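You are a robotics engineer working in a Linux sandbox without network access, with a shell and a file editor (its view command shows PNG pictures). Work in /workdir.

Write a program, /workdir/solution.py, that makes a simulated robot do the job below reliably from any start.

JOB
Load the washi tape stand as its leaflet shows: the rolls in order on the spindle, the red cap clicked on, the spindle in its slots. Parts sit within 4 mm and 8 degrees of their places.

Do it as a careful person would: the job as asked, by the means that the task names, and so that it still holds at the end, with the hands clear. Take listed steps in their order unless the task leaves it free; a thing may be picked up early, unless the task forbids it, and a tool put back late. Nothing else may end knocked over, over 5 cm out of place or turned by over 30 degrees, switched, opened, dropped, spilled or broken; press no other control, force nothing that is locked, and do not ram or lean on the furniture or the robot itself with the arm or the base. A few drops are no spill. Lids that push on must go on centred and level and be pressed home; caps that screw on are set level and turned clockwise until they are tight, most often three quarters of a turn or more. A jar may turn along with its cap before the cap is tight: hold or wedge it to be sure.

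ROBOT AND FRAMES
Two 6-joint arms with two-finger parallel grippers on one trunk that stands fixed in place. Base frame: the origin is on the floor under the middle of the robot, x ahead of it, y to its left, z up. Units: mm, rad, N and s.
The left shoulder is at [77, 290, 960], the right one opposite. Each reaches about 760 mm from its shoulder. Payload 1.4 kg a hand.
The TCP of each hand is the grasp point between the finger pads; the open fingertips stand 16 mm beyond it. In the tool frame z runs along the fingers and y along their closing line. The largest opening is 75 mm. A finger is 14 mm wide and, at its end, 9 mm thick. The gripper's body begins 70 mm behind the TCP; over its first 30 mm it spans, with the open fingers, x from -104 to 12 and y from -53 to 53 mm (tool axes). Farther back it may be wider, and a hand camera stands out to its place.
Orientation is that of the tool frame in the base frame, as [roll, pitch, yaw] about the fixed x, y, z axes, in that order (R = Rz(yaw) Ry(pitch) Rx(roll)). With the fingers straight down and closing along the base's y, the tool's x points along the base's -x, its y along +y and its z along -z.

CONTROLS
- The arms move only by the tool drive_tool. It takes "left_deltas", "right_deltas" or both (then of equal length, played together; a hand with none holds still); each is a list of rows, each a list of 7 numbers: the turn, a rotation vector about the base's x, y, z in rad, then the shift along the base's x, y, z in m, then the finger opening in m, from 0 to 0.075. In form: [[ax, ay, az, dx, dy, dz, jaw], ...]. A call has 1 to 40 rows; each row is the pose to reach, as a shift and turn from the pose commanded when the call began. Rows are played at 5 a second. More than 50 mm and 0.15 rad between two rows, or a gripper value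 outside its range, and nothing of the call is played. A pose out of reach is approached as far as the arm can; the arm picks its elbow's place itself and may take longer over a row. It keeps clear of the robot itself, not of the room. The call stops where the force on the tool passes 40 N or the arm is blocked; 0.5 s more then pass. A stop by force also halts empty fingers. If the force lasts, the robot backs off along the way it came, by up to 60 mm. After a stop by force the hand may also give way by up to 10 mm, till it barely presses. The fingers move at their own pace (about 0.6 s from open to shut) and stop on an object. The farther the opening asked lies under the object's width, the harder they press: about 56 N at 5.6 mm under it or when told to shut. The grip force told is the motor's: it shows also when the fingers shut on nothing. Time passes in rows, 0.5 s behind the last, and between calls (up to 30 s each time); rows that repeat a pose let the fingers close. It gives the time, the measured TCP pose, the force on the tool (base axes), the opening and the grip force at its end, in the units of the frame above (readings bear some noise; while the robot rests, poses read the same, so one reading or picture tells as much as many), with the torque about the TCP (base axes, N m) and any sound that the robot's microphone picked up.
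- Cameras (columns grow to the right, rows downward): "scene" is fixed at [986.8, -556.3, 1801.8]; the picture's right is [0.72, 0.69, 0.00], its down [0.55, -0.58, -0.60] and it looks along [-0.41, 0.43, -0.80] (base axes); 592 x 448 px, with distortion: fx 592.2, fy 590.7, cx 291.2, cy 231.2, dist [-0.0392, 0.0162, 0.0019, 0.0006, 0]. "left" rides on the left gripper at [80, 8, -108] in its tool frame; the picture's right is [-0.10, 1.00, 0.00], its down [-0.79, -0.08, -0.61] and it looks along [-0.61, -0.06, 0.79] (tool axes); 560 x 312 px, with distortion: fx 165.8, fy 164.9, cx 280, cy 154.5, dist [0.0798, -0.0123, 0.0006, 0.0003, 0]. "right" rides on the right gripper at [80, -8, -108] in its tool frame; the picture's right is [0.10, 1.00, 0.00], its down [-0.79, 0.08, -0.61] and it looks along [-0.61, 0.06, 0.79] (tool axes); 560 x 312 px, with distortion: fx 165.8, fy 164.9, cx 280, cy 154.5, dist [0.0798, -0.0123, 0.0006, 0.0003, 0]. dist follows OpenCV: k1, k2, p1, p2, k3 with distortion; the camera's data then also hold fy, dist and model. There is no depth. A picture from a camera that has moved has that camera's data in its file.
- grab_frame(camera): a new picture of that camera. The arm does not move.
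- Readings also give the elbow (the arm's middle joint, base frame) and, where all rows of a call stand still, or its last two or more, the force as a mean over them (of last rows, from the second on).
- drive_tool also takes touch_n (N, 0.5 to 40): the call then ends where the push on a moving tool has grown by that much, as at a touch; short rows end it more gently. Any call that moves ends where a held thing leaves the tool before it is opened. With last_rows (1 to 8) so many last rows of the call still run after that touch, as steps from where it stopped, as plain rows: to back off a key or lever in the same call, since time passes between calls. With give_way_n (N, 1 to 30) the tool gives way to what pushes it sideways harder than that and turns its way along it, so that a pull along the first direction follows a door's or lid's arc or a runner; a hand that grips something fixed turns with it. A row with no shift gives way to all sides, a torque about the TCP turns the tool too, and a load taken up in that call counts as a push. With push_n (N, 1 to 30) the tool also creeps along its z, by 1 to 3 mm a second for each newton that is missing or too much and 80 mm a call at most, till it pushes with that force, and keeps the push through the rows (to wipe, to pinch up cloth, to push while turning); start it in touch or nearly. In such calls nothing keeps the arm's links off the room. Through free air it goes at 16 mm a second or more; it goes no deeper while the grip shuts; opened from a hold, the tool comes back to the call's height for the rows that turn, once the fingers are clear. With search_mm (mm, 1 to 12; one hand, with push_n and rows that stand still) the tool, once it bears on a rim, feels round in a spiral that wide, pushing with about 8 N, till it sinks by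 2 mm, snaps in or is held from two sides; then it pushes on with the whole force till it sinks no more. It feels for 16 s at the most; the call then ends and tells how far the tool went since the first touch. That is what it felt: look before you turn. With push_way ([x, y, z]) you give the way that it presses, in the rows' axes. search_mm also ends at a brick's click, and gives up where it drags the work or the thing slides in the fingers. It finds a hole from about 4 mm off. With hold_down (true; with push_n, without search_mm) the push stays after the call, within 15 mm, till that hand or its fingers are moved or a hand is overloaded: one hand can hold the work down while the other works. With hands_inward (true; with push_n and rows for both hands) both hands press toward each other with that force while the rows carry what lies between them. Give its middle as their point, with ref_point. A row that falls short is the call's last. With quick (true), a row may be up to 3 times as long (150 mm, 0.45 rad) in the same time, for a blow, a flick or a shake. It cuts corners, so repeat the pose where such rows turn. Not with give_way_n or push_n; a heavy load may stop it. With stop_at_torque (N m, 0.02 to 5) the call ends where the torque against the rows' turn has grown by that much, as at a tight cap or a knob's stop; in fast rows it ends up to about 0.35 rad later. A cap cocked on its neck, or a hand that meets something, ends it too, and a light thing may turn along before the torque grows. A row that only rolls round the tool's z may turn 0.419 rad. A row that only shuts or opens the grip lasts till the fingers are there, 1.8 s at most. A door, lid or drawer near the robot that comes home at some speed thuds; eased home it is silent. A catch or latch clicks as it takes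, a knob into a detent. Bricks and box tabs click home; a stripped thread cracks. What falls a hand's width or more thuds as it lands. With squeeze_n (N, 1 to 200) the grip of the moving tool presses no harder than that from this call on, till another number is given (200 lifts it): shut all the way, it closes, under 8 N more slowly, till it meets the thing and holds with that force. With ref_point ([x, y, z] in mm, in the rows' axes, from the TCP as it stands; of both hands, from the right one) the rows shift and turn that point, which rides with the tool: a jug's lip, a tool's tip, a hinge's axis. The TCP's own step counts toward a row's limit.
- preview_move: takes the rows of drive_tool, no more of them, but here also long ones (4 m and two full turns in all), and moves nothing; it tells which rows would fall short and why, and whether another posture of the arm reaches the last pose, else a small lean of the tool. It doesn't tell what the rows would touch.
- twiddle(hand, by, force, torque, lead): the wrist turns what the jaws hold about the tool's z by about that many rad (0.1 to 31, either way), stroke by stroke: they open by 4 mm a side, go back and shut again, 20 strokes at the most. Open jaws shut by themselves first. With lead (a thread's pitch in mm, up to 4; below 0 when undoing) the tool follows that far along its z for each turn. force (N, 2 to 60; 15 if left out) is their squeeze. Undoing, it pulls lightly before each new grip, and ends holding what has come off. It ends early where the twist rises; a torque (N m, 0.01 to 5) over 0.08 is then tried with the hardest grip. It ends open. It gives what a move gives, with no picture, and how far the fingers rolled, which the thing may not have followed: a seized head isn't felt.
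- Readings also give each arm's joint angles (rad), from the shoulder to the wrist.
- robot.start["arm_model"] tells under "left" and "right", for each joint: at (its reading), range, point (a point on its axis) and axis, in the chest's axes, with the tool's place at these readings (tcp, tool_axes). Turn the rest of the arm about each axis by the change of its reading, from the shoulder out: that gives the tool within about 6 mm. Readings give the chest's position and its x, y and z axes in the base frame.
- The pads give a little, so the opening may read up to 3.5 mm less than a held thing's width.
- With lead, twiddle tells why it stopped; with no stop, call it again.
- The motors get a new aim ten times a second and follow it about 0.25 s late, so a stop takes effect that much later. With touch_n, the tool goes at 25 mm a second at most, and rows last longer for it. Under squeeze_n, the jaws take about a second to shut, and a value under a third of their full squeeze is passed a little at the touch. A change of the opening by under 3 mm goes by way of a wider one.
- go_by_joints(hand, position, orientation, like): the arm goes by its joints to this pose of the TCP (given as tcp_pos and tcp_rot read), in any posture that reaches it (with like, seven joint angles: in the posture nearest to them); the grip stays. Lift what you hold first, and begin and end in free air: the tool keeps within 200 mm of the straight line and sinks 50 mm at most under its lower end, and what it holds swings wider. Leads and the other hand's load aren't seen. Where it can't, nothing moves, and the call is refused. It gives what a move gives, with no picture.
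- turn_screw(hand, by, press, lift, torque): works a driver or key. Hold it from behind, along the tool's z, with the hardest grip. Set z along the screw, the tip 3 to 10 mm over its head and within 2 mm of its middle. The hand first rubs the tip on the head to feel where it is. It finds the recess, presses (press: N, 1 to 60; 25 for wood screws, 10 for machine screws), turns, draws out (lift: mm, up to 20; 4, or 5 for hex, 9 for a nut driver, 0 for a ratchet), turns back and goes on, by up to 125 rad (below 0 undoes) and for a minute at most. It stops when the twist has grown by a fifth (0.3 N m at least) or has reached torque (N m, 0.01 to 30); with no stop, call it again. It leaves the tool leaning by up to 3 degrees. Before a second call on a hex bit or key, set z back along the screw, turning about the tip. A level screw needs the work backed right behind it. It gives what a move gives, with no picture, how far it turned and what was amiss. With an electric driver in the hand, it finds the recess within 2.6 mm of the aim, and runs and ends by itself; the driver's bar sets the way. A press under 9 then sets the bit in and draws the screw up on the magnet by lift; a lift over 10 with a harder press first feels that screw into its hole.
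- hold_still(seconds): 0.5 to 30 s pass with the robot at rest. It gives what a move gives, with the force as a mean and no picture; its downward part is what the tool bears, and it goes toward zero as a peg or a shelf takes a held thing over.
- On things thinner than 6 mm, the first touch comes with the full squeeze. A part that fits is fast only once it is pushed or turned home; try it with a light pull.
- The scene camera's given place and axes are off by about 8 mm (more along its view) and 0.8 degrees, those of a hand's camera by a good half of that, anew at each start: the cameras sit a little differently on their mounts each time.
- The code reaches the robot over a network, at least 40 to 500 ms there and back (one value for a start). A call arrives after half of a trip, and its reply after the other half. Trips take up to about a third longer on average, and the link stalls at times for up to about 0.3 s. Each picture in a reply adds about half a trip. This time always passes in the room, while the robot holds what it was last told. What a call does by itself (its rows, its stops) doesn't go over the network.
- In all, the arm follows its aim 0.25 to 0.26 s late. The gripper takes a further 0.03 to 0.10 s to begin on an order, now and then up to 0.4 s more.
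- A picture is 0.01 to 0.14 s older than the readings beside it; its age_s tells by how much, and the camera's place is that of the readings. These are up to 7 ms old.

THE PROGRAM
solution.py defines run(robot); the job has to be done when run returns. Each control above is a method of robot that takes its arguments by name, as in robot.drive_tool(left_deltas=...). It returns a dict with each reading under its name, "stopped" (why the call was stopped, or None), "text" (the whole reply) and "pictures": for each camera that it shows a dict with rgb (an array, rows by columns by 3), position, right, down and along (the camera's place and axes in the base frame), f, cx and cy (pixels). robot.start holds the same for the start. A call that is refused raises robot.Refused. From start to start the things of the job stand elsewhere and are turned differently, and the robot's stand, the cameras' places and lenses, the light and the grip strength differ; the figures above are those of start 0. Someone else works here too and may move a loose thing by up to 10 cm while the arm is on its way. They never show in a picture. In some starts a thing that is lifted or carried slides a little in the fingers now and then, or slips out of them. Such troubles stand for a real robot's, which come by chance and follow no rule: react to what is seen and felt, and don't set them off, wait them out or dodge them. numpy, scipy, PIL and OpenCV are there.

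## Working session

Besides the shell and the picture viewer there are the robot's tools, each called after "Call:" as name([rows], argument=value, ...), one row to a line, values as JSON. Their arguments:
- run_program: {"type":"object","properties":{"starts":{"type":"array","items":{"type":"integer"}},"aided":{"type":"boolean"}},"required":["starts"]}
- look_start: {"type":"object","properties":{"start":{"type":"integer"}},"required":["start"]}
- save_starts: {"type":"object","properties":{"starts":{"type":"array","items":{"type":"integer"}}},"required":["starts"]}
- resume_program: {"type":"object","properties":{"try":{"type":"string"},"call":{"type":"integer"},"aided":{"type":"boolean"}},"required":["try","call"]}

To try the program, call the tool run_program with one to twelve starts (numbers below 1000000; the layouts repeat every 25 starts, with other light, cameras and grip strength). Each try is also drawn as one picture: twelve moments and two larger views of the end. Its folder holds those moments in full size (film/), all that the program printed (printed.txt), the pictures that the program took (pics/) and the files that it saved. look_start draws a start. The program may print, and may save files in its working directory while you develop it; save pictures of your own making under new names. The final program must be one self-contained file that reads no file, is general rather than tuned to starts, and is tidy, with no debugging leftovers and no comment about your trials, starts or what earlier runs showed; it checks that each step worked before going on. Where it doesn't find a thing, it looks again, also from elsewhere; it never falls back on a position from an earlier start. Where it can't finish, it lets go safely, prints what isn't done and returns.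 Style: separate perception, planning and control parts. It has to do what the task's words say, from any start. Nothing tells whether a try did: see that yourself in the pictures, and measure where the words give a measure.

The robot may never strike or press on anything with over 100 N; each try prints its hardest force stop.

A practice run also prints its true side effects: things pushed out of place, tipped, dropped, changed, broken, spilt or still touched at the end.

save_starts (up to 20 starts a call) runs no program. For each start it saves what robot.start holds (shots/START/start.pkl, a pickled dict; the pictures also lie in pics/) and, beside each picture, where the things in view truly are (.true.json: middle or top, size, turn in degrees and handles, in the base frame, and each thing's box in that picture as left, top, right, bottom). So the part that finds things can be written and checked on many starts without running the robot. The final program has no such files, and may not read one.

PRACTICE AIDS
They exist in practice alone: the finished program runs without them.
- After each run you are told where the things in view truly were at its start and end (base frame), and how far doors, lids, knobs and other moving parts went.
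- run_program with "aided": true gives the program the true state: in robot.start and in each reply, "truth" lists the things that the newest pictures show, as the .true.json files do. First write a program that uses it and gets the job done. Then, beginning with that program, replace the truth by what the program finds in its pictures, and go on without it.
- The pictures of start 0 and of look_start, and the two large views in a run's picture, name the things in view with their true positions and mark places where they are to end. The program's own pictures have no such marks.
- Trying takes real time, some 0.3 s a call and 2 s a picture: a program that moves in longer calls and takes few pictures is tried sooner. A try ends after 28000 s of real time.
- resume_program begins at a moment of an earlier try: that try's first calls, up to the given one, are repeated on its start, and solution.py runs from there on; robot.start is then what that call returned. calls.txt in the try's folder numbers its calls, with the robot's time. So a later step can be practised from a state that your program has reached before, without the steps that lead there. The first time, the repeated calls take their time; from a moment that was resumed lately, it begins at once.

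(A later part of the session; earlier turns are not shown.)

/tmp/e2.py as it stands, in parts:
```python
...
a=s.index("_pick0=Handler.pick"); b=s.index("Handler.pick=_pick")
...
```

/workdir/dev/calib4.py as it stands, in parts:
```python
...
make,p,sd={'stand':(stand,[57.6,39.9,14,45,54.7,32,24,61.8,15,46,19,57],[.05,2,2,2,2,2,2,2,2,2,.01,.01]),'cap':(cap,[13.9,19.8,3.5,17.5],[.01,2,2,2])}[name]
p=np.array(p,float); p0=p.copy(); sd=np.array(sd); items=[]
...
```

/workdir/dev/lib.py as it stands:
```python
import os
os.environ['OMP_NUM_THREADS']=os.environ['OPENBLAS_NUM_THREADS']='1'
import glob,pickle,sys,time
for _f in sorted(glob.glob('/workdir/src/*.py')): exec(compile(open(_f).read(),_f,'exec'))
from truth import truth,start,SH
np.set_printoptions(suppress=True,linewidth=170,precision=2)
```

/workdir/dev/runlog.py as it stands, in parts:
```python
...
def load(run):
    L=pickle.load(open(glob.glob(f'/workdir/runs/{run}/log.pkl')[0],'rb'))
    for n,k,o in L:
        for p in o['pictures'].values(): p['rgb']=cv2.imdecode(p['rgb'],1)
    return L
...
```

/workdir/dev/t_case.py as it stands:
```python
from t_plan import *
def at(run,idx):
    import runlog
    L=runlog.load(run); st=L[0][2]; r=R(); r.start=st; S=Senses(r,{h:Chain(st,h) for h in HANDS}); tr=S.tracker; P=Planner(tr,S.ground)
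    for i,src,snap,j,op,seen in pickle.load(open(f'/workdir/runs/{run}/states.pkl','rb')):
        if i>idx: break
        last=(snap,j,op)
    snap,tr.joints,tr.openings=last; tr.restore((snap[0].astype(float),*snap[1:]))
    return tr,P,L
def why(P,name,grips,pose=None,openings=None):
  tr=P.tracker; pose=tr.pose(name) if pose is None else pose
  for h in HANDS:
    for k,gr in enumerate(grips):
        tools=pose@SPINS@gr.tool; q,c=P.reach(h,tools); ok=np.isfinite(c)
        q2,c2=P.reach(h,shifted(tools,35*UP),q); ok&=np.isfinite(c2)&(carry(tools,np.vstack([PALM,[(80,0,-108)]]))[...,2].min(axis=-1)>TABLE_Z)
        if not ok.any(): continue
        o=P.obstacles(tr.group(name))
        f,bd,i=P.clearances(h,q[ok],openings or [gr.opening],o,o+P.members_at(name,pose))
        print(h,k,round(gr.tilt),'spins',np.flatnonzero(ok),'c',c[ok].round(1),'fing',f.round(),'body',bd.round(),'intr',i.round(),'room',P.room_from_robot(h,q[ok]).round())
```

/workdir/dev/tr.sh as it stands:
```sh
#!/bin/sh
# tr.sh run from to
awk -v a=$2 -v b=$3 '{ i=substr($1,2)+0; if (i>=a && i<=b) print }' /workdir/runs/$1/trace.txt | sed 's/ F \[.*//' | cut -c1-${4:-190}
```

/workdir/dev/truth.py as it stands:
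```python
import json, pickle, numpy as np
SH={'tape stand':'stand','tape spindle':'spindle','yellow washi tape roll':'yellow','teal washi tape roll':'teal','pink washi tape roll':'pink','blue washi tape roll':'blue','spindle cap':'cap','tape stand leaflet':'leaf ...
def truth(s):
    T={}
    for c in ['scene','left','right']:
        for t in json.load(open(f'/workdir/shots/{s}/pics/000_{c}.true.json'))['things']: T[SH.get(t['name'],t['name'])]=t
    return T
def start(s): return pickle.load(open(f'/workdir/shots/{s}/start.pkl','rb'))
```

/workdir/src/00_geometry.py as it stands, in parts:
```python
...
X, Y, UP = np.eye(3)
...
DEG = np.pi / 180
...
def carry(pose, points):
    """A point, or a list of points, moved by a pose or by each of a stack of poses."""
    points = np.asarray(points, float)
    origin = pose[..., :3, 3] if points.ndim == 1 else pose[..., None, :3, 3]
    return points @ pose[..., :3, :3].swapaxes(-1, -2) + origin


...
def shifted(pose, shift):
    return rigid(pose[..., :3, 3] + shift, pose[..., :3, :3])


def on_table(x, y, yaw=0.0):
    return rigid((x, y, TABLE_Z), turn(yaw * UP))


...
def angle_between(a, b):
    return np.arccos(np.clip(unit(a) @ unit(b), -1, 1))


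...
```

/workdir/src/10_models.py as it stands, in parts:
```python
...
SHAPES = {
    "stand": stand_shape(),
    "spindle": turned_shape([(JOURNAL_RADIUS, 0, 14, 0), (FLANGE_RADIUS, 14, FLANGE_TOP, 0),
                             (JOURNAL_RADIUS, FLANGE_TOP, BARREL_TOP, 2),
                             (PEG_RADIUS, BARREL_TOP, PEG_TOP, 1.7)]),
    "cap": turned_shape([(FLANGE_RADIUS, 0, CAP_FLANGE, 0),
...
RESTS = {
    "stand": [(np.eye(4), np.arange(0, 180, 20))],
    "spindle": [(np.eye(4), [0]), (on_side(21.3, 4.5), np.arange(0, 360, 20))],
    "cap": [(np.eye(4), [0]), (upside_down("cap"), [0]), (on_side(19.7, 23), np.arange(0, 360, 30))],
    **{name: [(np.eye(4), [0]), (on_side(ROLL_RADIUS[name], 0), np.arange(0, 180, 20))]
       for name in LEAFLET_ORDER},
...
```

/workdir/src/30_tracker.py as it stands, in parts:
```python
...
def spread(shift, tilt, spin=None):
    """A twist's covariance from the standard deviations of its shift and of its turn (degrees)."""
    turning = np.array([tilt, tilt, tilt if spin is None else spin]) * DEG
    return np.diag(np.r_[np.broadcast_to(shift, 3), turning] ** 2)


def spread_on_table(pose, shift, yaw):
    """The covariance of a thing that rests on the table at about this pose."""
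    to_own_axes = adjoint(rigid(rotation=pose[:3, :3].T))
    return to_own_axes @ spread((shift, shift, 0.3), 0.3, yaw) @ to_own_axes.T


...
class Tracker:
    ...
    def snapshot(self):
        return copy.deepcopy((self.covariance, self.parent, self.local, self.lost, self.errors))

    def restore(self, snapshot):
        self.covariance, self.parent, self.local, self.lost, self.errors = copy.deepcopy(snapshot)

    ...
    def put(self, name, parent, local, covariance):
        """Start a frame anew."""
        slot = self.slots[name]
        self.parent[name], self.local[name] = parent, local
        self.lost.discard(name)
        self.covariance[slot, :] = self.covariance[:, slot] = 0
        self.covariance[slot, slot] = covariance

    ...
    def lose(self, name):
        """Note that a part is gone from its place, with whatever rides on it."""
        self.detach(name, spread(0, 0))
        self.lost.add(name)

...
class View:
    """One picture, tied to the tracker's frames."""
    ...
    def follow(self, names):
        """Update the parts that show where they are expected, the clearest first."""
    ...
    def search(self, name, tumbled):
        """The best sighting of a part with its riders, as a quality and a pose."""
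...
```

```bash
cd /workdir/dev && ./tr.sh 024_start2 100 330 200 | grep -v "^\[[0-9]*\]   look \(scene\|left \|right\) [^|]*$" | cut -c1-210 | head -170; cat faults.py
```

```text
[100]   settle miss [1.2 1.  1.7] [-0.3 -0.3  0.4]
[101]   look left  sp43 ye54 te81 pi95 bl96 | blue-spindle [ 0.9  0.1 69.2] tilt 1 grip 20 [ 5. -0. 19.] TRUE [ 0.  0. 70.] tilt 1/0
[102]   glide miss [-0.9 -0.1 -3.2] [ 0.2  0.2 -0.1]
[103]   look left  sp43 ye59 te79 pi91 bl95 | blue-spindle [-1.   0.9 42.9] tilt 1 grip 20 [ 5.  0. 19.] TRUE [ 0.  0. 42.] tilt 1/0
[104]   glide miss [ 0.2 -0.6 -0.8] [ 0.2  0.1 -0.2]
[105]   jaw 61 60.8
[106]   glide miss [-2.5 -0.1 -4.2] [ 0.1  0.4 -0. ]
[107] PLAN cap pick 0.1 left 20 [421. 124. 730.] [421. 124. 730.] 
[108]   travel left 3 [416. 129. 793.] miss [-3.   2.9 -2.9] [0.2 0.7 0.2]
[112]   settle miss [0.2 0.8 0.7] [ 0. -0. -0.]
[114]   glide miss [-0.7 -0.3 -0.3] [-0.1  0.3  0. ]
[116]   jaw 0 26.8
[117]   glide miss [-2.   0.5 -1.6] [-0.   0.2 -0.1]
[118]   look left  st86 sp71 ca91 ye87 te92 pi79 bl82 | cap-spindle [-143.4  -39.2  -21.1] tilt 1 grip 21 [ 6. -0. 25.] TRUE [-145.  -37.  -21.] tilt 0/0
[119]   travel left 3 [422.  14. 838.] miss [ 1.6 -0.9  0.9] [ 0.1 -1.1 -0.1]
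[120]   glide miss [ 2.4 -1.4  0.4] [ 0.  -0.5  0.1]
[120] FAULT turn cap (85, 45, np.int64(80), np.float64(2.038711307196242))
[121]   jaw 41 40.8
[122]   glide miss [-1.6 -0.3  0.2] [-0.2 -0.2  0.1]
[123]   jaw 0 0.2
[123] SETBACK the left arm did not get there: injected drop
[127]   find cap tumbled True [423.  59. 748.]
[127] SURVEY st(367, 209, 760) sp(561, 162, 783) ca(423, 59, 739)/179 lost 
[127] PLAN cap pick 11.4 left 150 [423.  59. 748.] [423.  59. 748.] 
[129]   travel left 4 [420.  52. 794.] miss [-1.6 -1.9 -0.1] [-1.  -0.1  1. ]
[133]   settle miss [-1.1  0.9 -0.4] [ 0.1  0.2 -0.2]
[135]   glide miss [ 0.7 -0.8 -0.6] [-0.  0.  0.]
[137]   jaw 0 37.8
[138]   glide miss [-1.   0.6 -4.2] [ 0.5  0.4 -0.2]
[139]   look left  st92 ca96 | cap-spindle [-138.7 -102.7  -24.8] tilt 178 grip 150 [ 3. -0.  9.] TRUE [-140. -101.  -24.] tilt 180/0
[141]   travel left 4 [426.   6. 803.] miss [2.6 0.5 0.4] [ 0.2 -1.2 -0.8]
[142]   glide miss [ 1.9 -1.   1.3] [ 0.2 -0.4  0. ]
[142] FAULT turn cap (180, 0, np.int64(0), np.float64(0.4626338934241395))
[143]   jaw 52 51.7
[144]   glide miss [ 0.3  0.6 -4.5] [ 0.3  0.6 -0. ]
[145]   jaw 0 0.0
[145] SETBACK the left arm did not get there: injected drop
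[149]   find cap tumbled True [440.  26. 748.]
[149] SURVEY st(366, 210, 760) sp(561, 163, 783) ca(440, 26, 739)/178 lost 
[149] PLAN cap pick 11.5 left 150 [440.  26. 748.] [440.  26. 748.] 
[150]   travel left 4 [436.  21. 792.] miss [-0.8  0.  -2.7] [-0.6  0.2  0.9]
[154]   settle miss [ 0.2 -0.7  1.3] [-0.1  0.2 -0. ]
[156]   glide miss [ 1.8 -1.8  3.9] [-0.5 -0.3  0.2]
[158]   glide miss [-1.8  0.9 -6.1] [ 0.7  0.4 -0.2]
[159]   glide miss [-0.7 -0.4 -0.2] [ 0.1 -0.  -0.1]
[161]   jaw 0 38.7
[162]   glide miss [-1.2  1.  -1.4] [ 0.4  0.3 -0. ]
[163]   look left  st86 ca96 | cap-spindle [-123.4 -136.6  -21.8] tilt 176 grip 150 [ 2. -0.  8.] TRUE [-124. -135.  -21.] tilt 180/0
[163] PLAN cap set down 11.1 left 150 [438.  27. 771.] [412.   5. 750.] 
[164]   travel left 4 [407.   9. 794.] miss [-0.8  0.7  1.2] [ 0.2 -0.1  0.3]
[165]   look left  sp43!0.1 ca80 ye36 te57 pi57 bl88 | cap-spindle [-141.1 -163.6    4. ] tilt 100 grip 150 [ 2. -0.  9.] TRUE [-147. -160.    4.] tilt 97/0
[166]   glide miss [ 1.5 -2.2  2. ] [-0.4 -0.2 -0.1]
[167]   jaw 52 51.7
[168]   glide miss [ 1.6 -2.1 -0.1] [-0.3 -0.2 -0. ]
[169]   find cap  False [418.  -1. 730.]
[170] SETBACK the cap is turned only halfway up
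[172]   glide miss [ 0.   0.1 -2.8] [ 0.2  0.2 -0.1]
[175]   find cap tumbled True [439. -14. 746.]
[175] SURVEY st(366, 211, 760) sp(561, 164, 783) ca(430, -13, 742)/110 lost 
[175] PLAN cap pick 4.7 left -70 [439. -14. 746.] [439. -14. 746.] 
[176]   travel left 2 [432. -13. 810.] miss [ 0.8 -1.2  2.6] [-0.1 -0.6 -0. ]
[178]   settle miss [-0.2 -0.5  0.5] [-0.  -0.1 -0.2]
[179]   find cap  False [440. -16. 746.]
[181]   glide miss [0.5 1.2 0.4] [-0.1 -0.   0.6]
[182]   find cap  False [440. -16. 746.]
[183]   jaw 0 37.6
[184]   glide miss [-0.5 -0.3 -1.2] [-0.1 -0.  -0.1]
[185]   retry cap ['blue', 'pink', 'spindle', 'teal', 'yellow']
[185]   look left  sp69 ca19!1.0 ye86 te88 pi90 bl86 | cap-spindle [-131.  -179.4  -17.5] tilt 112 grip -70 [-1. -0. 11.] TRUE [-126. -180.  -20.] tilt 180/0
[186]   look scene st41 sp31!0.3 ye61 te80 pi66 bl88 | cap-spindle [-131.  -179.4  -17.5] tilt 112 grip -70 [-1.  0. 11.] TRUE [-126. -180.  -20.] tilt 180/0
[186] SETBACK the cap is not where it should be
[188]   glide miss [-0.3 -0.  -1. ] [-0.1 -0.1 -0.1]
[191]   look scene st40 sp28!0.3 ye63 te77 pi59 bl90 | cap-spindle [-131.4 -179.8   22.2] tilt 112 grip -70 [-1. -0. 11.] TRUE [-126. -180.   19.] tilt 180/0
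[191]   look left  sp76 ca38 ye84 te89 pi89 bl84 | cap-spindle [-130.4 -179.4   23.4] tilt 113 grip -71 [-3.  0. 11.] TRUE [-126. -180.   19.] tilt 180/0
[191]   look right st56 ca18!0.2 | cap-spindle [-130.4 -179.4   23.4] tilt 113 grip -71 [-3.  0. 11.] TRUE [-126. -180.   19.] tilt 180/0
[191] SURVEY st(366, 211, 760) sp(562, 165, 783) lost 
[191] PLAN cap set down 4.0 left -71 [440. -16. 810.] [363.  74. 745.] 
[192]    ODD drive_tool stopped in row 10 (left hand): the held thing left the tool; the commanded pose is now the measured one {}
[192] SETBACK the left arm did not get there: stopped in row 10 (left hand): the held thing left the tool; the commanded pose is now the measured one
[196]   find cap tumbled True [527. -74. 751.]
[196] SURVEY st(366, 211, 760) sp(562, 165, 783) ca(530, -66, 747)/113 lost 
[196] PLAN cap pick 5.7 left 105 [527. -74. 751.] [527. -74. 751.] 
[198]   travel left 2 [526. -70. 816.] miss [-0.3 -0.6  3.5] [ 0.1 -0.4 -0. ]
[200]   find cap  True [519. -24. 730.]
[200] SETBACK the cap moved
[204]   retry left []
[204] SURVEY st(366, 211, 760) sp(562, 164, 783) ca(519, -24, 738) lost 
[204] PLAN cap pick 0.4 left 20 [519. -24. 730.] [519. -24. 730.] 
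[205]   travel left 2 [517. -22. 800.] miss [-0.3  0.9  4.6] [ 0.3 -0.3  0.5]
[206]   retry left []
[206]   find cap  False [519. -24. 730.]
[209]   settle miss [-0.8 -1.2  0. ] [-0.  -0.3 -0. ]
[210]   retry left []
[210]   find cap  False [519. -24. 730.]
[212]   glide miss [-0.6 -0.9 -0.9] [-0.1  0.3 -0.1]
[213]   retry left []
[213]   find cap  False [519. -24. 730.]
[214]   jaw 0 24.3
[215]   glide miss [ 0.2 -0.  -2. ] [0.2 0.2 0.1]
[216]   retry cap ['cap']
[216]   look left  ca58 | cap-spindle [ -57.9 -178.2   -8.8] tilt 15 grip 5 [17. -0.  6.] TRUE [ -57. -181.  -13.] tilt 115/0
[216] PLAN cap deliver inf left 5 [506. -15. 766.] [562. 165. 824.] 
[216] SETBACK no way found to take the cap to its place
[218]   glide miss [ 2.3 -1.5  0.9] [-0.1 -0.2  0. ]
[221]   look scene st49 sp23!0.3 ca97 ye63 te80 pi61 bl89 | cap-spindle [ -57.  -181.7   22.3] tilt 15 grip 5 [17. -0.  6.] TRUE [ -54. -182.   17.] tilt 115/0
[221]   look left  ca63 | cap-spindle [ -57.3 -181.5   22.6] tilt 15 grip 5 [18. -0.  6.] TRUE [ -54. -182.   17.] tilt 115/0
[221]   look right st74 sp7!0.1 ca59 ye50 te65 pi45 bl76 | cap-spindle [ -55.7 -183.8   20.4] tilt 15 grip 5 [17. -0.  6.] TRUE [ -54. -182.   17.] tilt 115/0
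[221] SURVEY st(366, 211, 760) sp(562, 164, 783) lost 
[222]   travel left 2 [ 238.  314. 1018.] miss [-1.5 -0.9  3.4] [-0.1 -0.5  0.4]
[225]   look scene st42 sp24!0.3 ca68 ye62 te80 pi61 bl89 | cap-spindle [-342.   157.2  233.2] tilt 4 grip 5 [17. -0.  7.] TRUE [-338.  162.  230.] tilt 126/0
[225]   look left  ca58 | cap-spindle [-342.4  157.5  233.6] tilt 4 grip 5 [18. -0.  6.] TRUE [-338.  162.  230.] tilt 126/0
[225]   look right st76 sp12!0.2 ca41 ye50 te67 pi41 bl70 | cap-spindle [-341.5  155.7  231.3] tilt 4 grip 5 [18. -0.  6.] TRUE [-338.  162.  230.] tilt 126/0
[225] SURVEY st(366, 211, 760) sp(561, 165, 783) lost 
[225] PLAN cap deliver inf left 5 [ 221.  321. 1006.] [562. 165. 824.] 
[225] SETBACK no way found to take the cap to its place
[229]   look scene st42 sp27!0.3 ca69 ye62 te81 pi57 bl90 | cap-spindle [-341.5  155.8  231.2] tilt 4 grip 4 [18. -0.  6.] TRUE [-338.  162.  230.] tilt 126/0
[229]   look left  ca62 | cap-spindle [-341.8  156.   231.5] tilt 5 grip 4 [18. -0.  6.] TRUE [-338.  162.  230.] tilt 126/0
[229]   look right st76 sp10!0.2 ca46 ye47 te66 pi44 bl70 | cap-spindle [-341.3  155.4  230.4] tilt 4 grip 4 [18. -0.  6.] TRUE [-338.  162.  230.] tilt 126/0
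[229] SURVEY st(366, 212, 761) sp(561, 165, 783) lost 
[230]   travel right 2 [ 239. -315. 1015.] miss [-0.4  0.3  0.4] [ 0.3 -0.4  0.3]
[233]   look scene st41 sp26!0.3 ca72 ye63 te81 pi59 bl90 | cap-spindle [-341.3  155.4  230.4] tilt 5 grip 4 [18. -0.  6.] TRUE [-338.  162.  230.] tilt 126/0
[233]   look left  ca63 | cap-spindle [-341.6  155.6  230.8] tilt 5 grip 4 [18. -0.  6.] TRUE [-338.  162.  230.] tilt 126/0
[233]   look right st75 sp13!0.2 ca38 ye43 te65 pi43 bl65 | cap-spindle [-341.5  155.6  230.6] tilt 5 grip 4 [18. -0.  6.] TRUE [-338.  162.  230.] tilt 126/0
[233] SURVEY st(366, 212, 761) sp(561, 165, 783) lost 
[233] PLAN cap deliver inf left 4 [ 221.  321. 1005.] [562. 165. 824.] 
[233] SETBACK no way found to take the cap to its place
[234] SETBACK no place found to set the cap down

# ---- FAULT INJECTION (dev only). _PLAN: spindle xy of the layout -> list of faults
def _layout(robot):
    c=[t for t in robot.start['truth'] if t['name']=='tape spindle'][0]['centre']
    return min(_LAYOUTS,key=lambda k:np.hypot(_LAYOUTS[k][0]-c[0],_LAYOUTS[k][1]-c[1]))
_TODO=[]
_travel0=Arm.travel
def _travel(arm,corners):
    load=arm.tracker.load(arm.hand)
    if _TODO and _TODO[0][0]=='drop' and _TODO[0][1]==load:
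        _,_,share=_TODO.pop(0); x=share*(len(corners)-1); i=min(int(x),len(corners)-2)
        _travel0(arm,np.vstack([corners[:i+1],corners[i]+(x-i)*(corners[i+1]-corners[i])]))
        _t('FAULT drop',load,arm.tracker.pose(load)[:3,3].round())
        arm.set_jaw(arm.opening+12); arm.set_jaw(0)
        raise Stuck(arm.hand,'injected drop')
    _travel0(arm,corners)
Arm.travel=_travel
_pick0=Handler.pick
def _pick(job,name,move):
    P=job.planner
    if _TODO and _TODO[0][0]=='knock' and _TODO[0][1]==name:
        _TODO.pop(0); sp=job.tracker.pose('spindle')[:3,3]; d=unit((np.array([470,0,0])-sp)*(1,1,0)); o=P.obstacles(); best=(np.inf,)
        for hand in HANDS:
            for tilt in (20,35,50):
                tools=rigid(sp-40*d+108*UP)@SPINS@rigid(rotation=turn(-tilt*DEG*Y)@DOWN)
                c=P.rate(hand,tools,np.full(36,50),[0],o,o)+P.rate(hand,shifted(tools,75*d),np.full(36,50),[0],[],[])
                if c.min()<best[0]: best=(c.min(),hand,tools[c.argmin()])
        _,hand,tool=best; arm=job.arms[hand]; job.park(other_hand(hand)); arm.jaw=0
        job.go(hand,shifted(tool,40*UP)); arm.glide(tool); arm.glide(shifted(tool,75*d),6); arm.rise(50); arm.set_jaw(75)
        _t('FAULT knock'); raise Setback('injected knock')
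    _pick0(job,name,move)
    if _TODO and _TODO[0][0]=='turn' and _TODO[0][1]==name:
        _,_,angle,heading=_TODO.pop(0); arm=job.arms[move.hand]; tr=job.tracker
        held=tr.pose(name,arm.hand); o=P.obstacles()
        def options():
            for an in (angle,angle-15,angle-30,angle-45):
              for up in (0,20,45):
                for spot in P.spots(name)[:2]:
                  for hd in heading+np.array([0,40,-40,80,-80,120,-120,160,-160]):
                    goal=rigid(spot[:3,3]+UP*(SHAPES[name].radius+5+up),turn(hd*DEG*UP)@turn(an*DEG*Y))
                    tools=goal@rigid(-SHAPES[name].middle)@SPINS@inverse(held)
                    c=P.rate(arm.hand,tools,np.full(36,25),[70],o,o)
                    if c.min()<4: yield tools[c.argmin()],(an,up,hd,c.min())
        tool,info=next(options(),(None,None))
        if tool is None: return _t('FAULT turn impossible')
        job.go(arm.hand,shifted(tool,30*UP)); arm.glide(tool)
        _t('FAULT turn',name,info); arm.set_jaw(arm.opening+14); arm.rise(60); arm.set_jaw(0)
        raise Stuck(arm.hand,'injected drop')
Handler.pick=_pick
_run1=run
def run(robot):
    _TODO.extend(_PLAN.get(_layout(robot),[])); _run1(robot)
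```

```bash
cd /workdir/dev && cat runlog.py show.py states.py; ./tr.sh 024_start2 168 216 150 | grep look | cut -c1-150
```

```text
from lib import *
def load(run):
    L=pickle.load(open(glob.glob(f'/workdir/runs/{run}/log.pkl')[0],'rb'))
    for n,k,o in L:
        for p in o['pictures'].values(): p['rgb']=cv2.imdecode(p['rgb'],1)
    return L
def moves(L):
    """yield (index, hand, q before, aims, q after)"""
    st=L[0][2]; ch={h:Chain(st,h) for h in HANDS}; cmd={h:pose_from_reading(st,h) for h in HANDS}; q={h:ch[h].rest for h in HANDS}
    for i,(n,k,o) in enumerate(L):
        if n!='drive_tool': continue
        for h in HANDS:
            if h+'_deltas' not in k: continue
            r=np.array(k[h+'_deltas']); P=rigid(cmd[h][:3,3]+r[:,3:6]*1000,Rotation.from_rotvec(r[:,:3]).as_matrix()@cmd[h][:3,:3]); cmd[h]=P[-1]
            aims=ch[h].solve(P)[0]; after=ch[h].solve(pose_from_reading(o,h),aims[-1])[0]
            yield i,h,q[h],aims,after,o; q[h]=after
# show.py run out.png scale idx[:x0,y0,x1,y1] ...
from runlog import *
L=load(sys.argv[1]); sc=float(sys.argv[3]); ims=[]
for a in sys.argv[4:]:
    i,_,box=a.partition(':'); p=list(L[int(i)][2]['pictures'].values())[0]; im=p['rgb'][...,::-1]
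    if box: x0,y0,x1,y1=map(int,box.split(',')); im=im[y0:y1,x0:x1]
    im=np.clip(im*(130/np.percentile(im,80)),0,255).astype(np.uint8)
    ims.append(cv2.resize(im,None,fx=sc,fy=sc,interpolation=cv2.INTER_CUBIC))
h=max(i.shape[0] for i in ims); ims=[cv2.copyMakeBorder(i,0,h-i.shape[0],0,4,0) for i in ims]
cv2.imwrite(sys.argv[2],np.hstack(ims))
from runlog import *
def states(run):
    L=load(run); st=L[0][2]; tr=Tracker(st,{h:Chain(st,h) for h in HANDS})
    for i,src,snap,joints,openings,seen in pickle.load(open((glob.glob(f'/workdir/runs/{run}/states.pkl')+[f'/tmp/states_{run}.pkl'])[0],'rb')):
        tr.restore((snap[0].astype(float),*snap[1:])); tr.joints,tr.openings=joints,openings
        T={SH[t['name']]:t for t in L[i][2].get('truth',[]) if t['name'] in SH}
        yield i,src,tr,L[i][2]['pictures'][src],T,seen
[169]   look left  ca33!1.0 ye45 te34!0.3 pi89 bl88
[170]   look scene st42 sp24!0.3 ca47 ye63 te80 pi62 bl90
[175]   look scene st41 sp26!0.3 ye63 te80 pi56 bl89
[175]   look left  ye46 te82 pi85 bl87
[175]   look right st40 sp16!0.2 ye49 te67 pi42 bl72
[177]   look left  sp76 ca49 ye92 te90 pi86 bl81
[179]   look left  sp76 ca24!1.0 ye82 te88 pi87 bl87
[180]   look scene st40 sp28!0.3 ca46 ye61 te80 pi66 bl89
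[182]   look left  sp77 ca18!1.0 ye91 te90 pi90 bl84
[185]   look left  sp69 ca19!1.0 ye86 te88 pi90 bl86 | cap-spindle [-131.  -179.4  -17.5] tilt 112 grip -70 [-1. -0. 11.] TRUE [-126. -180.  -20.] til
[186]   look scene st41 sp31!0.3 ye61 te80 pi66 bl88 | cap-spindle [-131.  -179.4  -17.5] tilt 112 grip -70 [-1.  0. 11.] TRUE [-126. -180.  -20.] til
[191]   look scene st40 sp28!0.3 ye63 te77 pi59 bl90 | cap-spindle [-131.4 -179.8   22.2] tilt 112 grip -70 [-1. -0. 11.] TRUE [-126. -180.   19.] til
[191]   look left  sp76 ca38 ye84 te89 pi89 bl84 | cap-spindle [-130.4 -179.4   23.4] tilt 113 grip -71 [-3.  0. 11.] TRUE [-126. -180.   19.] tilt 18
[191]   look right st56 ca18!0.2 | cap-spindle [-130.4 -179.4   23.4] tilt 113 grip -71 [-3.  0. 11.] TRUE [-126. -180.   19.] tilt 180/0
[196]   look scene st40 sp26!0.3 ye62 te80 pi60 bl90
[196]   look left  sp73 ye91 te92 pi83 bl86
[196]   look right st72 ye0!0.1
[199]   look left  st97!0.1 ca10!0.2
[200]   look scene st55 sp28!0.3 ca0!1.0 ye63 te80 pi65 bl89
[204]   look scene st52 sp27!0.3 ca68 ye62 te80 pi60 bl90
[204]   look left  st97!0.1 ca0!0.4
[204]   look right st77 sp14!0.2 ca1!1.0 ye49 te67 pi46 bl71
[206]   look left  ca28!1.0
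[207]   look scene st49 sp26!0.3 ca67 ye62 te80 pi66 bl89
[210]   look left  ca22!1.0
[211]   look scene st50 sp25!0.3 ca72 ye63 te80 pi66 bl89
[213]   look left  ca11!1.0
[216]   look left  ca58 | cap-spindle [ -57.9 -178.2   -8.8] tilt 15 grip 5 [17. -0.  6.] TRUE [ -57. -181.  -13.] tilt 115/0
```

```bash
cd /workdir/dev && python3 show.py 024_start2 /tmp/a.png 2.5 177:180,60,380,260 179:180,60,380,260 182:180,60,380,260 && python3 show.py 024_start2 /tmp/b.png 2.5 185:180,60,380,260 206:180,60,380,260 213:180,60,380,260 && python3 -c "
import cv2,numpy as np
cv2.imwrite('/tmp/c.png',np.vstack([cv2.imread('/tmp/a.png'),cv2.imread('/tmp/b.png')]))" && python3 - <<'E'
from runlog import *
L=load('024_start2')
for i in (169,170,173,175,177,179,180,182,185,194,196,199,200,202,206,213,216):
    T=[t for t in L[i][2].get('truth',[]) if 'cap' in t['name']]
    print(i,list(L[i][2]['pictures']),[{k:v for k,v in t.items() if k in('centre','tilt','turn')} for t in T])
E
```

```text
169 ['left'] [{'centre': [433.0, -19.0, 739.0], 'tilt': 180}]
170 ['scene'] [{'centre': [433.0, -19.0, 739.0], 'tilt': 180}]
173 ['scene'] [{'centre': [433.0, -19.0, 739.0], 'tilt': 180}]
175 ['right'] [{'centre': [433.0, -19.0, 739.0], 'tilt': 180}]
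177 ['left'] [{'centre': [433.0, -19.0, 739.0], 'tilt': 180}]
179 ['left'] [{'centre': [433.0, -19.0, 739.0], 'tilt': 180}]
180 ['scene'] [{'centre': [433.0, -19.0, 739.0], 'tilt': 180}]
182 ['left'] [{'centre': [433.0, -19.0, 739.0], 'tilt': 180}]
185 ['left'] [{'centre': [433.0, -19.0, 763.0], 'tilt': 180}]
194 ['scene'] [{'centre': [521.0, -66.0, 747.0], 'tilt': 113}]
196 ['right'] [{'centre': [545.0, 6.0, 747.0], 'tilt': 113}]
199 ['left'] [{'centre': [510.0, -15.0, 747.0], 'tilt': 113}]
200 ['scene'] [{'centre': [510.0, -15.0, 747.0], 'tilt': 113}]
202 ['scene'] [{'centre': [510.0, -15.0, 747.0], 'tilt': 113}]
206 ['left'] [{'centre': [510.0, -15.0, 747.0], 'tilt': 113}]
213 ['left'] [{'centre': [510.0, -15.0, 747.0], 'tilt': 113}]
216 ['left'] [{'centre': [502.0, -20.0, 770.0], 'tilt': 115}]
```

View /tmp/c.png

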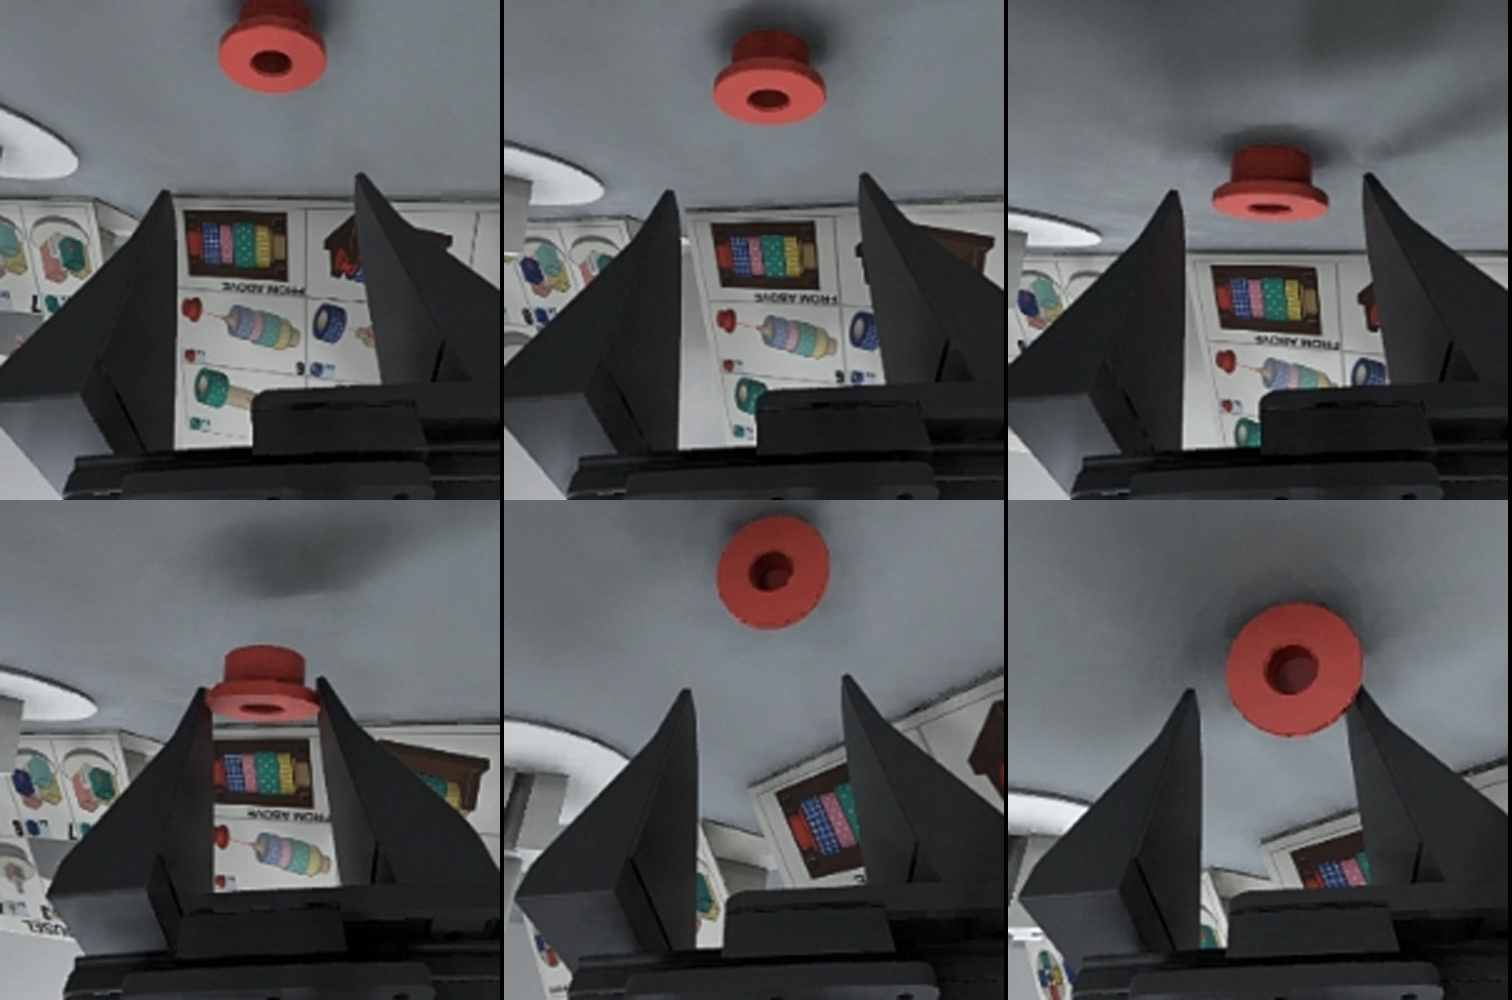

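```bash
cd /workdir/dev && cat > t1.py <<'E'
from t_case import *
import lib
for idx,pics in ((175,(173,174,175)),(177,(177,)),(179,(179,)),(200,(200,)),(204,(202,203,204)),(206,(206,)),(127,(125,126,127))):
    tr,P,L=at('024_start2',idx); tr.lose('cap')
    T=[t for t in L[idx][2]['truth'] if 'cap' in t['name']]
    print('--',idx,T and (T[0]['centre'],T[0].get('tilt')))
    for i in pics:
        src,data=list(L[i][2]['pictures'].items())[0]; v=View(tr,src,data); allr=RESTS['cap']
        for r in allr:
            RESTS['cap']=[r]; t0=time.time(); q,p=v.search('cap',True); RESTS['cap']=allr
            print('  ',src,'q %.2f'%q,None if p is None else (carry(p,SHAPES['cap'].middle).round(),round(angle_between(p[:3,2],UP)/DEG)),'%.1fs'%(time.time()-t0))
E
OMP_NUM_THREADS=1 python3 t1.py
```

```text
-- 175 ([433.0, -19.0, 739.0], 180)
   scene q 0.41 (array([440., -20., 742.]), 1) 0.1s
   scene q 0.69 (array([437., -18., 739.]), 179) 0.2s
   scene q 0.72 (array([429., -11., 745.]), 112) 1.3s
   left q 0.36 (array([439., -16., 744.]), 4) 0.1s
   left q 0.96 (array([443., -20., 739.]), 179) 0.1s
   left q 0.00 None 0.6s
   right q 0.79 (array([443.,  -9., 739.]), 6) 0.3s
   right q 0.87 (array([440., -14., 736.]), 177) 0.2s
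   right q 0.81 (array([435., -19., 744.]), 113) 1.4s
-- 177 ([433.0, -19.0, 739.0], 180)
   left q 0.00 None 0.1s
   left q 0.96 (array([442., -17., 738.]), 180) 0.1s
   left q 0.59 (array([ 835., -191.,  743.]), 106) 0.7s
-- 179 ([433.0, -19.0, 739.0], 180)
   left q 0.00 None 0.1s
   left q 0.98 (array([441., -17., 737.]), 179) 0.1s
   left q 0.00 None 0.6s
-- 200 ([510.0, -15.0, 747.0], 113)
   scene q 0.83 (array([517., -21., 741.]), 9) 0.2s
   scene q 0.90 (array([514., -18., 737.]), 165) 0.2s
   scene q 0.66 (array([509., -13., 745.]), 122) 1.3s
-- 204 ([510.0, -15.0, 747.0], 113)
   scene q 0.87 (array([517., -21., 741.]), 9) 0.2s
   scene q 0.89 (array([514., -18., 737.]), 164) 0.2s
   scene q 0.63 (array([509., -13., 745.]), 122) 1.2s
   left q 0.00 None 0.1s
   left q 0.00 None 0.1s
   left q 0.54 (array([ 707., -135.,  745.]), 94) 0.7s
   right q 0.69 (array([522.,  -0., 740.]), 4) 0.2s
   right q 0.55 (array([518.,  -1., 738.]), 175) 0.2s
   right q 0.64 (array([514.,  -9., 745.]), 118) 1.3s
-- 206 ([510.0, -15.0, 747.0], 113)
   left q 0.63 (array([514., -11., 746.]), 5) 0.2s
   left q 0.99 (array([510., -10., 742.]), 169) 0.2s
   left q 0.48 (array([775.,  -2., 743.]), 107) 1.1s
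-- 127 ([419.0, 58.0, 739.0], 180)
   scene q 0.64 (array([428.,  53., 743.]), 8) 0.1s
   scene q 0.79 (array([424.,  58., 738.]), 179) 0.2s
   scene q 0.75 (array([417.,  59., 746.]), 118) 1.2s
   left q 0.48 (array([ 898., -289.,  740.]), 7) 0.2s
   left q 0.40 (array([ 892., -290.,  737.]), 167) 0.2s
   left q 0.52 (array([ 883., -275.,  745.]), 113) 2.0s
   right q 0.63 (array([428.,  66., 745.]), 3) 0.1s
   right q 0.77 (array([425.,  62., 738.]), 177) 0.1s
   right q 0.78 (array([426.,  51., 747.]), 115) 0.8s
```

```bash
cd /workdir/dev && cat > t1.py <<'E'
from t_case import *
for idx,pics,xy in ((175,(173,174,175),(438,-17)),(204,(202,203,204),(512,-13)),(207,(206,207),(512,-13)),(127,(125,126,127),(423,59))):
    tr,P,L=at('024_start2',idx); tr.lose('cap')
    T=[t for t in L[idx][2]['truth'] if 'cap' in t['name']]
    print('--',idx,T and (T[0]['centre'],T[0].get('tilt')))
    V=[View(tr,*list(L[i][2]['pictures'].items())[0]) for i in pics]; before=tr.snapshot()
    for rest,heads in RESTS['cap']:
        for h in heads:
            pose=on_table(0,0,h*DEG)@rest; pose=shifted(pose,(np.r_[xy,0]-carry(pose,SHAPES['cap'].middle))*(1,1,0))
            tr.put('cap',None,pose,spread_on_table(pose,8,15)+spread(0.5,1)); t0=time.time()
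            for v in V: v.follow(['cap'])
            p=tr.pose('cap')
            print('  ',round(angle_between(pose[:3,2],UP)/DEG),h,[f"{v.matches['cap'].quality:.2f}{'' if 'cap' in v.seen else '!'}/{v.matches['cap'].in_view:.1f}" for v in V],carry(p,SHAPES['cap'].middle).round(),round(np.arctan2(p[1,2],p[0,2])/DEG),'%.1fs'%(time.time()-t0))
            tr.restore(before)
E
OMP_NUM_THREADS=1 python3 t1.py
```

```text
-- 175 ([433.0, -19.0, 739.0], 180)
   0 0 ['0.44/0.5', '0.28!/1.0', '0.17!/1.0'] [441. -23. 739.] 30 0.1s
   180 0 ['0.82/0.4', '0.94/1.0', '0.88/1.0'] [438. -17. 739.] -59 0.1s
   113 0 ['0.95/0.4', '0.25!/1.0', '0.56/1.0'] [439. -17. 746.] -10 0.1s
   113 30 ['0.50/0.5', '0.20!/1.0', '0.51/1.0'] [438. -14. 746.] 34 0.1s
   113 60 ['0.55/0.6', '0.23!/1.0', '0.29!/1.0'] [432.  -8. 746.] 76 0.1s
   113 90 ['0.71/0.4', '0.20!/1.0', '0.55/1.0'] [437. -13. 746.] 90 0.1s
   113 120 ['0.77/0.5', '0.12!/1.0', '0.32!/1.0'] [433.  -8. 746.] 114 0.1s
   113 150 ['0.71/0.4', '0.24!/1.0', '0.50/1.0'] [432. -15. 746.] 152 0.1s
   113 180 ['0.77/0.6', '0.16!/1.0', '0.43/1.0'] [429. -15. 746.] 178 0.1s
   113 210 ['0.59/0.5', '0.25!/1.0', '0.62/1.0'] [433. -18. 746.] -145 0.1s
   113 240 ['0.86/0.4', '0.20!/1.0', '0.77/1.0'] [435. -20. 746.] -106 0.1s
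   113 270 ['0.86/0.4', '0.20!/1.0', '0.75/1.0'] [435. -20. 746.] -101 0.1s
   113 300 ['0.76/0.3', '0.31!/1.0', '0.50/1.0'] [439. -23. 746.] -73 0.1s
   113 330 ['0.85/0.4', '0.29!/1.0', '0.48/1.0'] [440. -18. 746.] -24 0.1s
-- 204 ([510.0, -15.0, 747.0], 113)
   0 0 ['0.70/1.0', '0.00!/0.4', '0.02!/1.0'] [519. -23. 739.] 89 0.1s
   180 0 ['0.77/1.0', '0.63!/0.1', '0.30!/1.0'] [513. -15. 739.] -56 0.1s
   113 0 ['0.98/1.0', '0.70!/0.1', '0.82/1.0'] [515. -12. 746.] -20 0.1s
   113 30 ['0.61/1.0', '0.46!/0.1', '0.53/1.0'] [514. -10. 746.] 6 0.1s
   113 60 ['0.09!/1.0', '0.65!/0.1', '0.55/1.0'] [513.  -6. 746.] 73 0.1s
   113 90 ['0.51/1.0', '0.39!/0.1', '0.51/1.0'] [511.  -6. 746.] 93 0.1s
   113 120 ['0.57/1.0', '0.31!/0.1', '0.44/1.0'] [509.  -8. 746.] 122 0.1s
   113 150 ['0.51/1.0', '0.00!/0.0', '0.60/1.0'] [507.  -9. 746.] 150 0.1s
   113 180 ['0.27!/1.0', '0.13!/0.3', '0.62/1.0'] [515. -11. 746.] -179 0.1s
   113 210 ['0.51/1.0', '0.18!/0.2', '0.55/1.0'] [508. -13. 746.] -135 0.1s
   113 240 ['0.85/1.0', '0.33!/0.2', '0.47/1.0'] [510. -13. 746.] -105 0.1s
   113 270 ['0.96/1.0', '0.40!/0.1', '0.50/1.0'] [510. -14. 746.] -89 0.1s
   113 300 ['0.96/1.0', '0.78!/0.1', '0.87/1.0'] [515. -12. 746.] -31 0.1s
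   113 330 ['0.97/1.0', '0.76!/0.1', '0.87/1.0'] [515. -12. 746.] -28 0.1s
-- 207 ([510.0, -15.0, 747.0], 113)
   0 0 ['0.57/1.0', '0.43/1.0'] [518. -17. 739.] -139 0.1s
   180 0 ['0.82/1.0', '0.75/1.0'] [512. -12. 739.] -55 0.1s
   113 0 ['0.71/1.0', '0.97/1.0'] [515. -12. 746.] -20 0.1s
   113 30 ['0.31!/1.0', '0.62/1.0'] [514. -10. 746.] 8 0.1s
   113 60 ['0.18!/1.0', '0.08!/1.0'] [512. -13. 746.] 60 0.1s
   113 90 ['0.07!/1.0', '0.54/1.0'] [510.  -5. 746.] 95 0.1s
   113 120 ['0.11!/1.0', '0.52/1.0'] [509.  -7. 746.] 118 0.1s
   113 150 ['0.09!/1.0', '0.52/1.0'] [506.  -8. 746.] 151 0.1s
   113 180 ['0.08!/1.0', '0.29!/1.0'] [512. -13. 746.] 180 0.1s
   113 210 ['0.13!/1.0', '0.51/1.0'] [507. -13. 746.] -135 0.1s
   113 240 ['0.24!/1.0', '0.90/1.0'] [510. -13. 746.] -100 0.1s
   113 270 ['0.32!/1.0', '0.95/1.0'] [510. -15. 746.] -88 0.1s
   113 300 ['0.98/1.0', '0.96/1.0'] [515. -12. 746.] -31 0.1s
   113 330 ['0.98/1.0', '0.97/1.0'] [515. -12. 746.] -29 0.1s
-- 127 ([419.0, 58.0, 739.0], 180)
   0 0 ['0.69/0.4', '0.00!/0.0', '0.16!/0.8'] [428.  52. 739.] 151 0.1s
   180 0 ['0.93/0.5', '0.00!/0.0', '0.87/0.4'] [423.  59. 739.] 46 0.2s
   113 0 ['0.80/0.5', '0.00!/0.0', '0.70/0.3'] [425.  59. 746.] -12 0.2s
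   113 30 ['0.45/0.7', '0.00!/0.0', '0.00!/0.1'] [415.  64. 746.] 21 0.1s
   113 60 ['0.41/0.6', '0.00!/0.0', '0.77/0.4'] [418.  56. 746.] 71 0.2s
   113 90 ['0.52/0.5', '0.00!/0.0', '0.83/0.4'] [419.  59. 746.] 88 0.2s
   113 120 ['0.71/0.5', '0.00!/0.0', '0.49/0.3'] [420.  64. 746.] 119 0.1s
   113 150 ['0.66/0.5', '0.00!/0.0', '0.00!/0.1'] [417.  65. 746.] 154 0.1s
   113 180 ['0.65/0.8', '0.00!/0.0', '0.00!/0.1'] [414.  61. 746.] -171 0.1s
   113 210 ['0.88/0.5', '0.00!/0.0', '0.60/0.4'] [418.  57. 746.] -149 0.2s
   113 240 ['0.89/0.5', '0.00!/0.0', '0.43/0.3'] [420.  58. 746.] -106 0.1s
   113 270 ['0.91/0.4', '0.00!/0.0', '0.32!/0.3'] [420.  58. 746.] -101 0.1s
   113 300 ['0.91/0.4', '0.00!/0.0', '0.31!/0.4'] [424.  58. 746.] -62 0.1s
   113 330 ['0.80/0.5', '0.00!/0.0', '0.33!/0.4'] [425.  61. 746.] -37 0.1s
```

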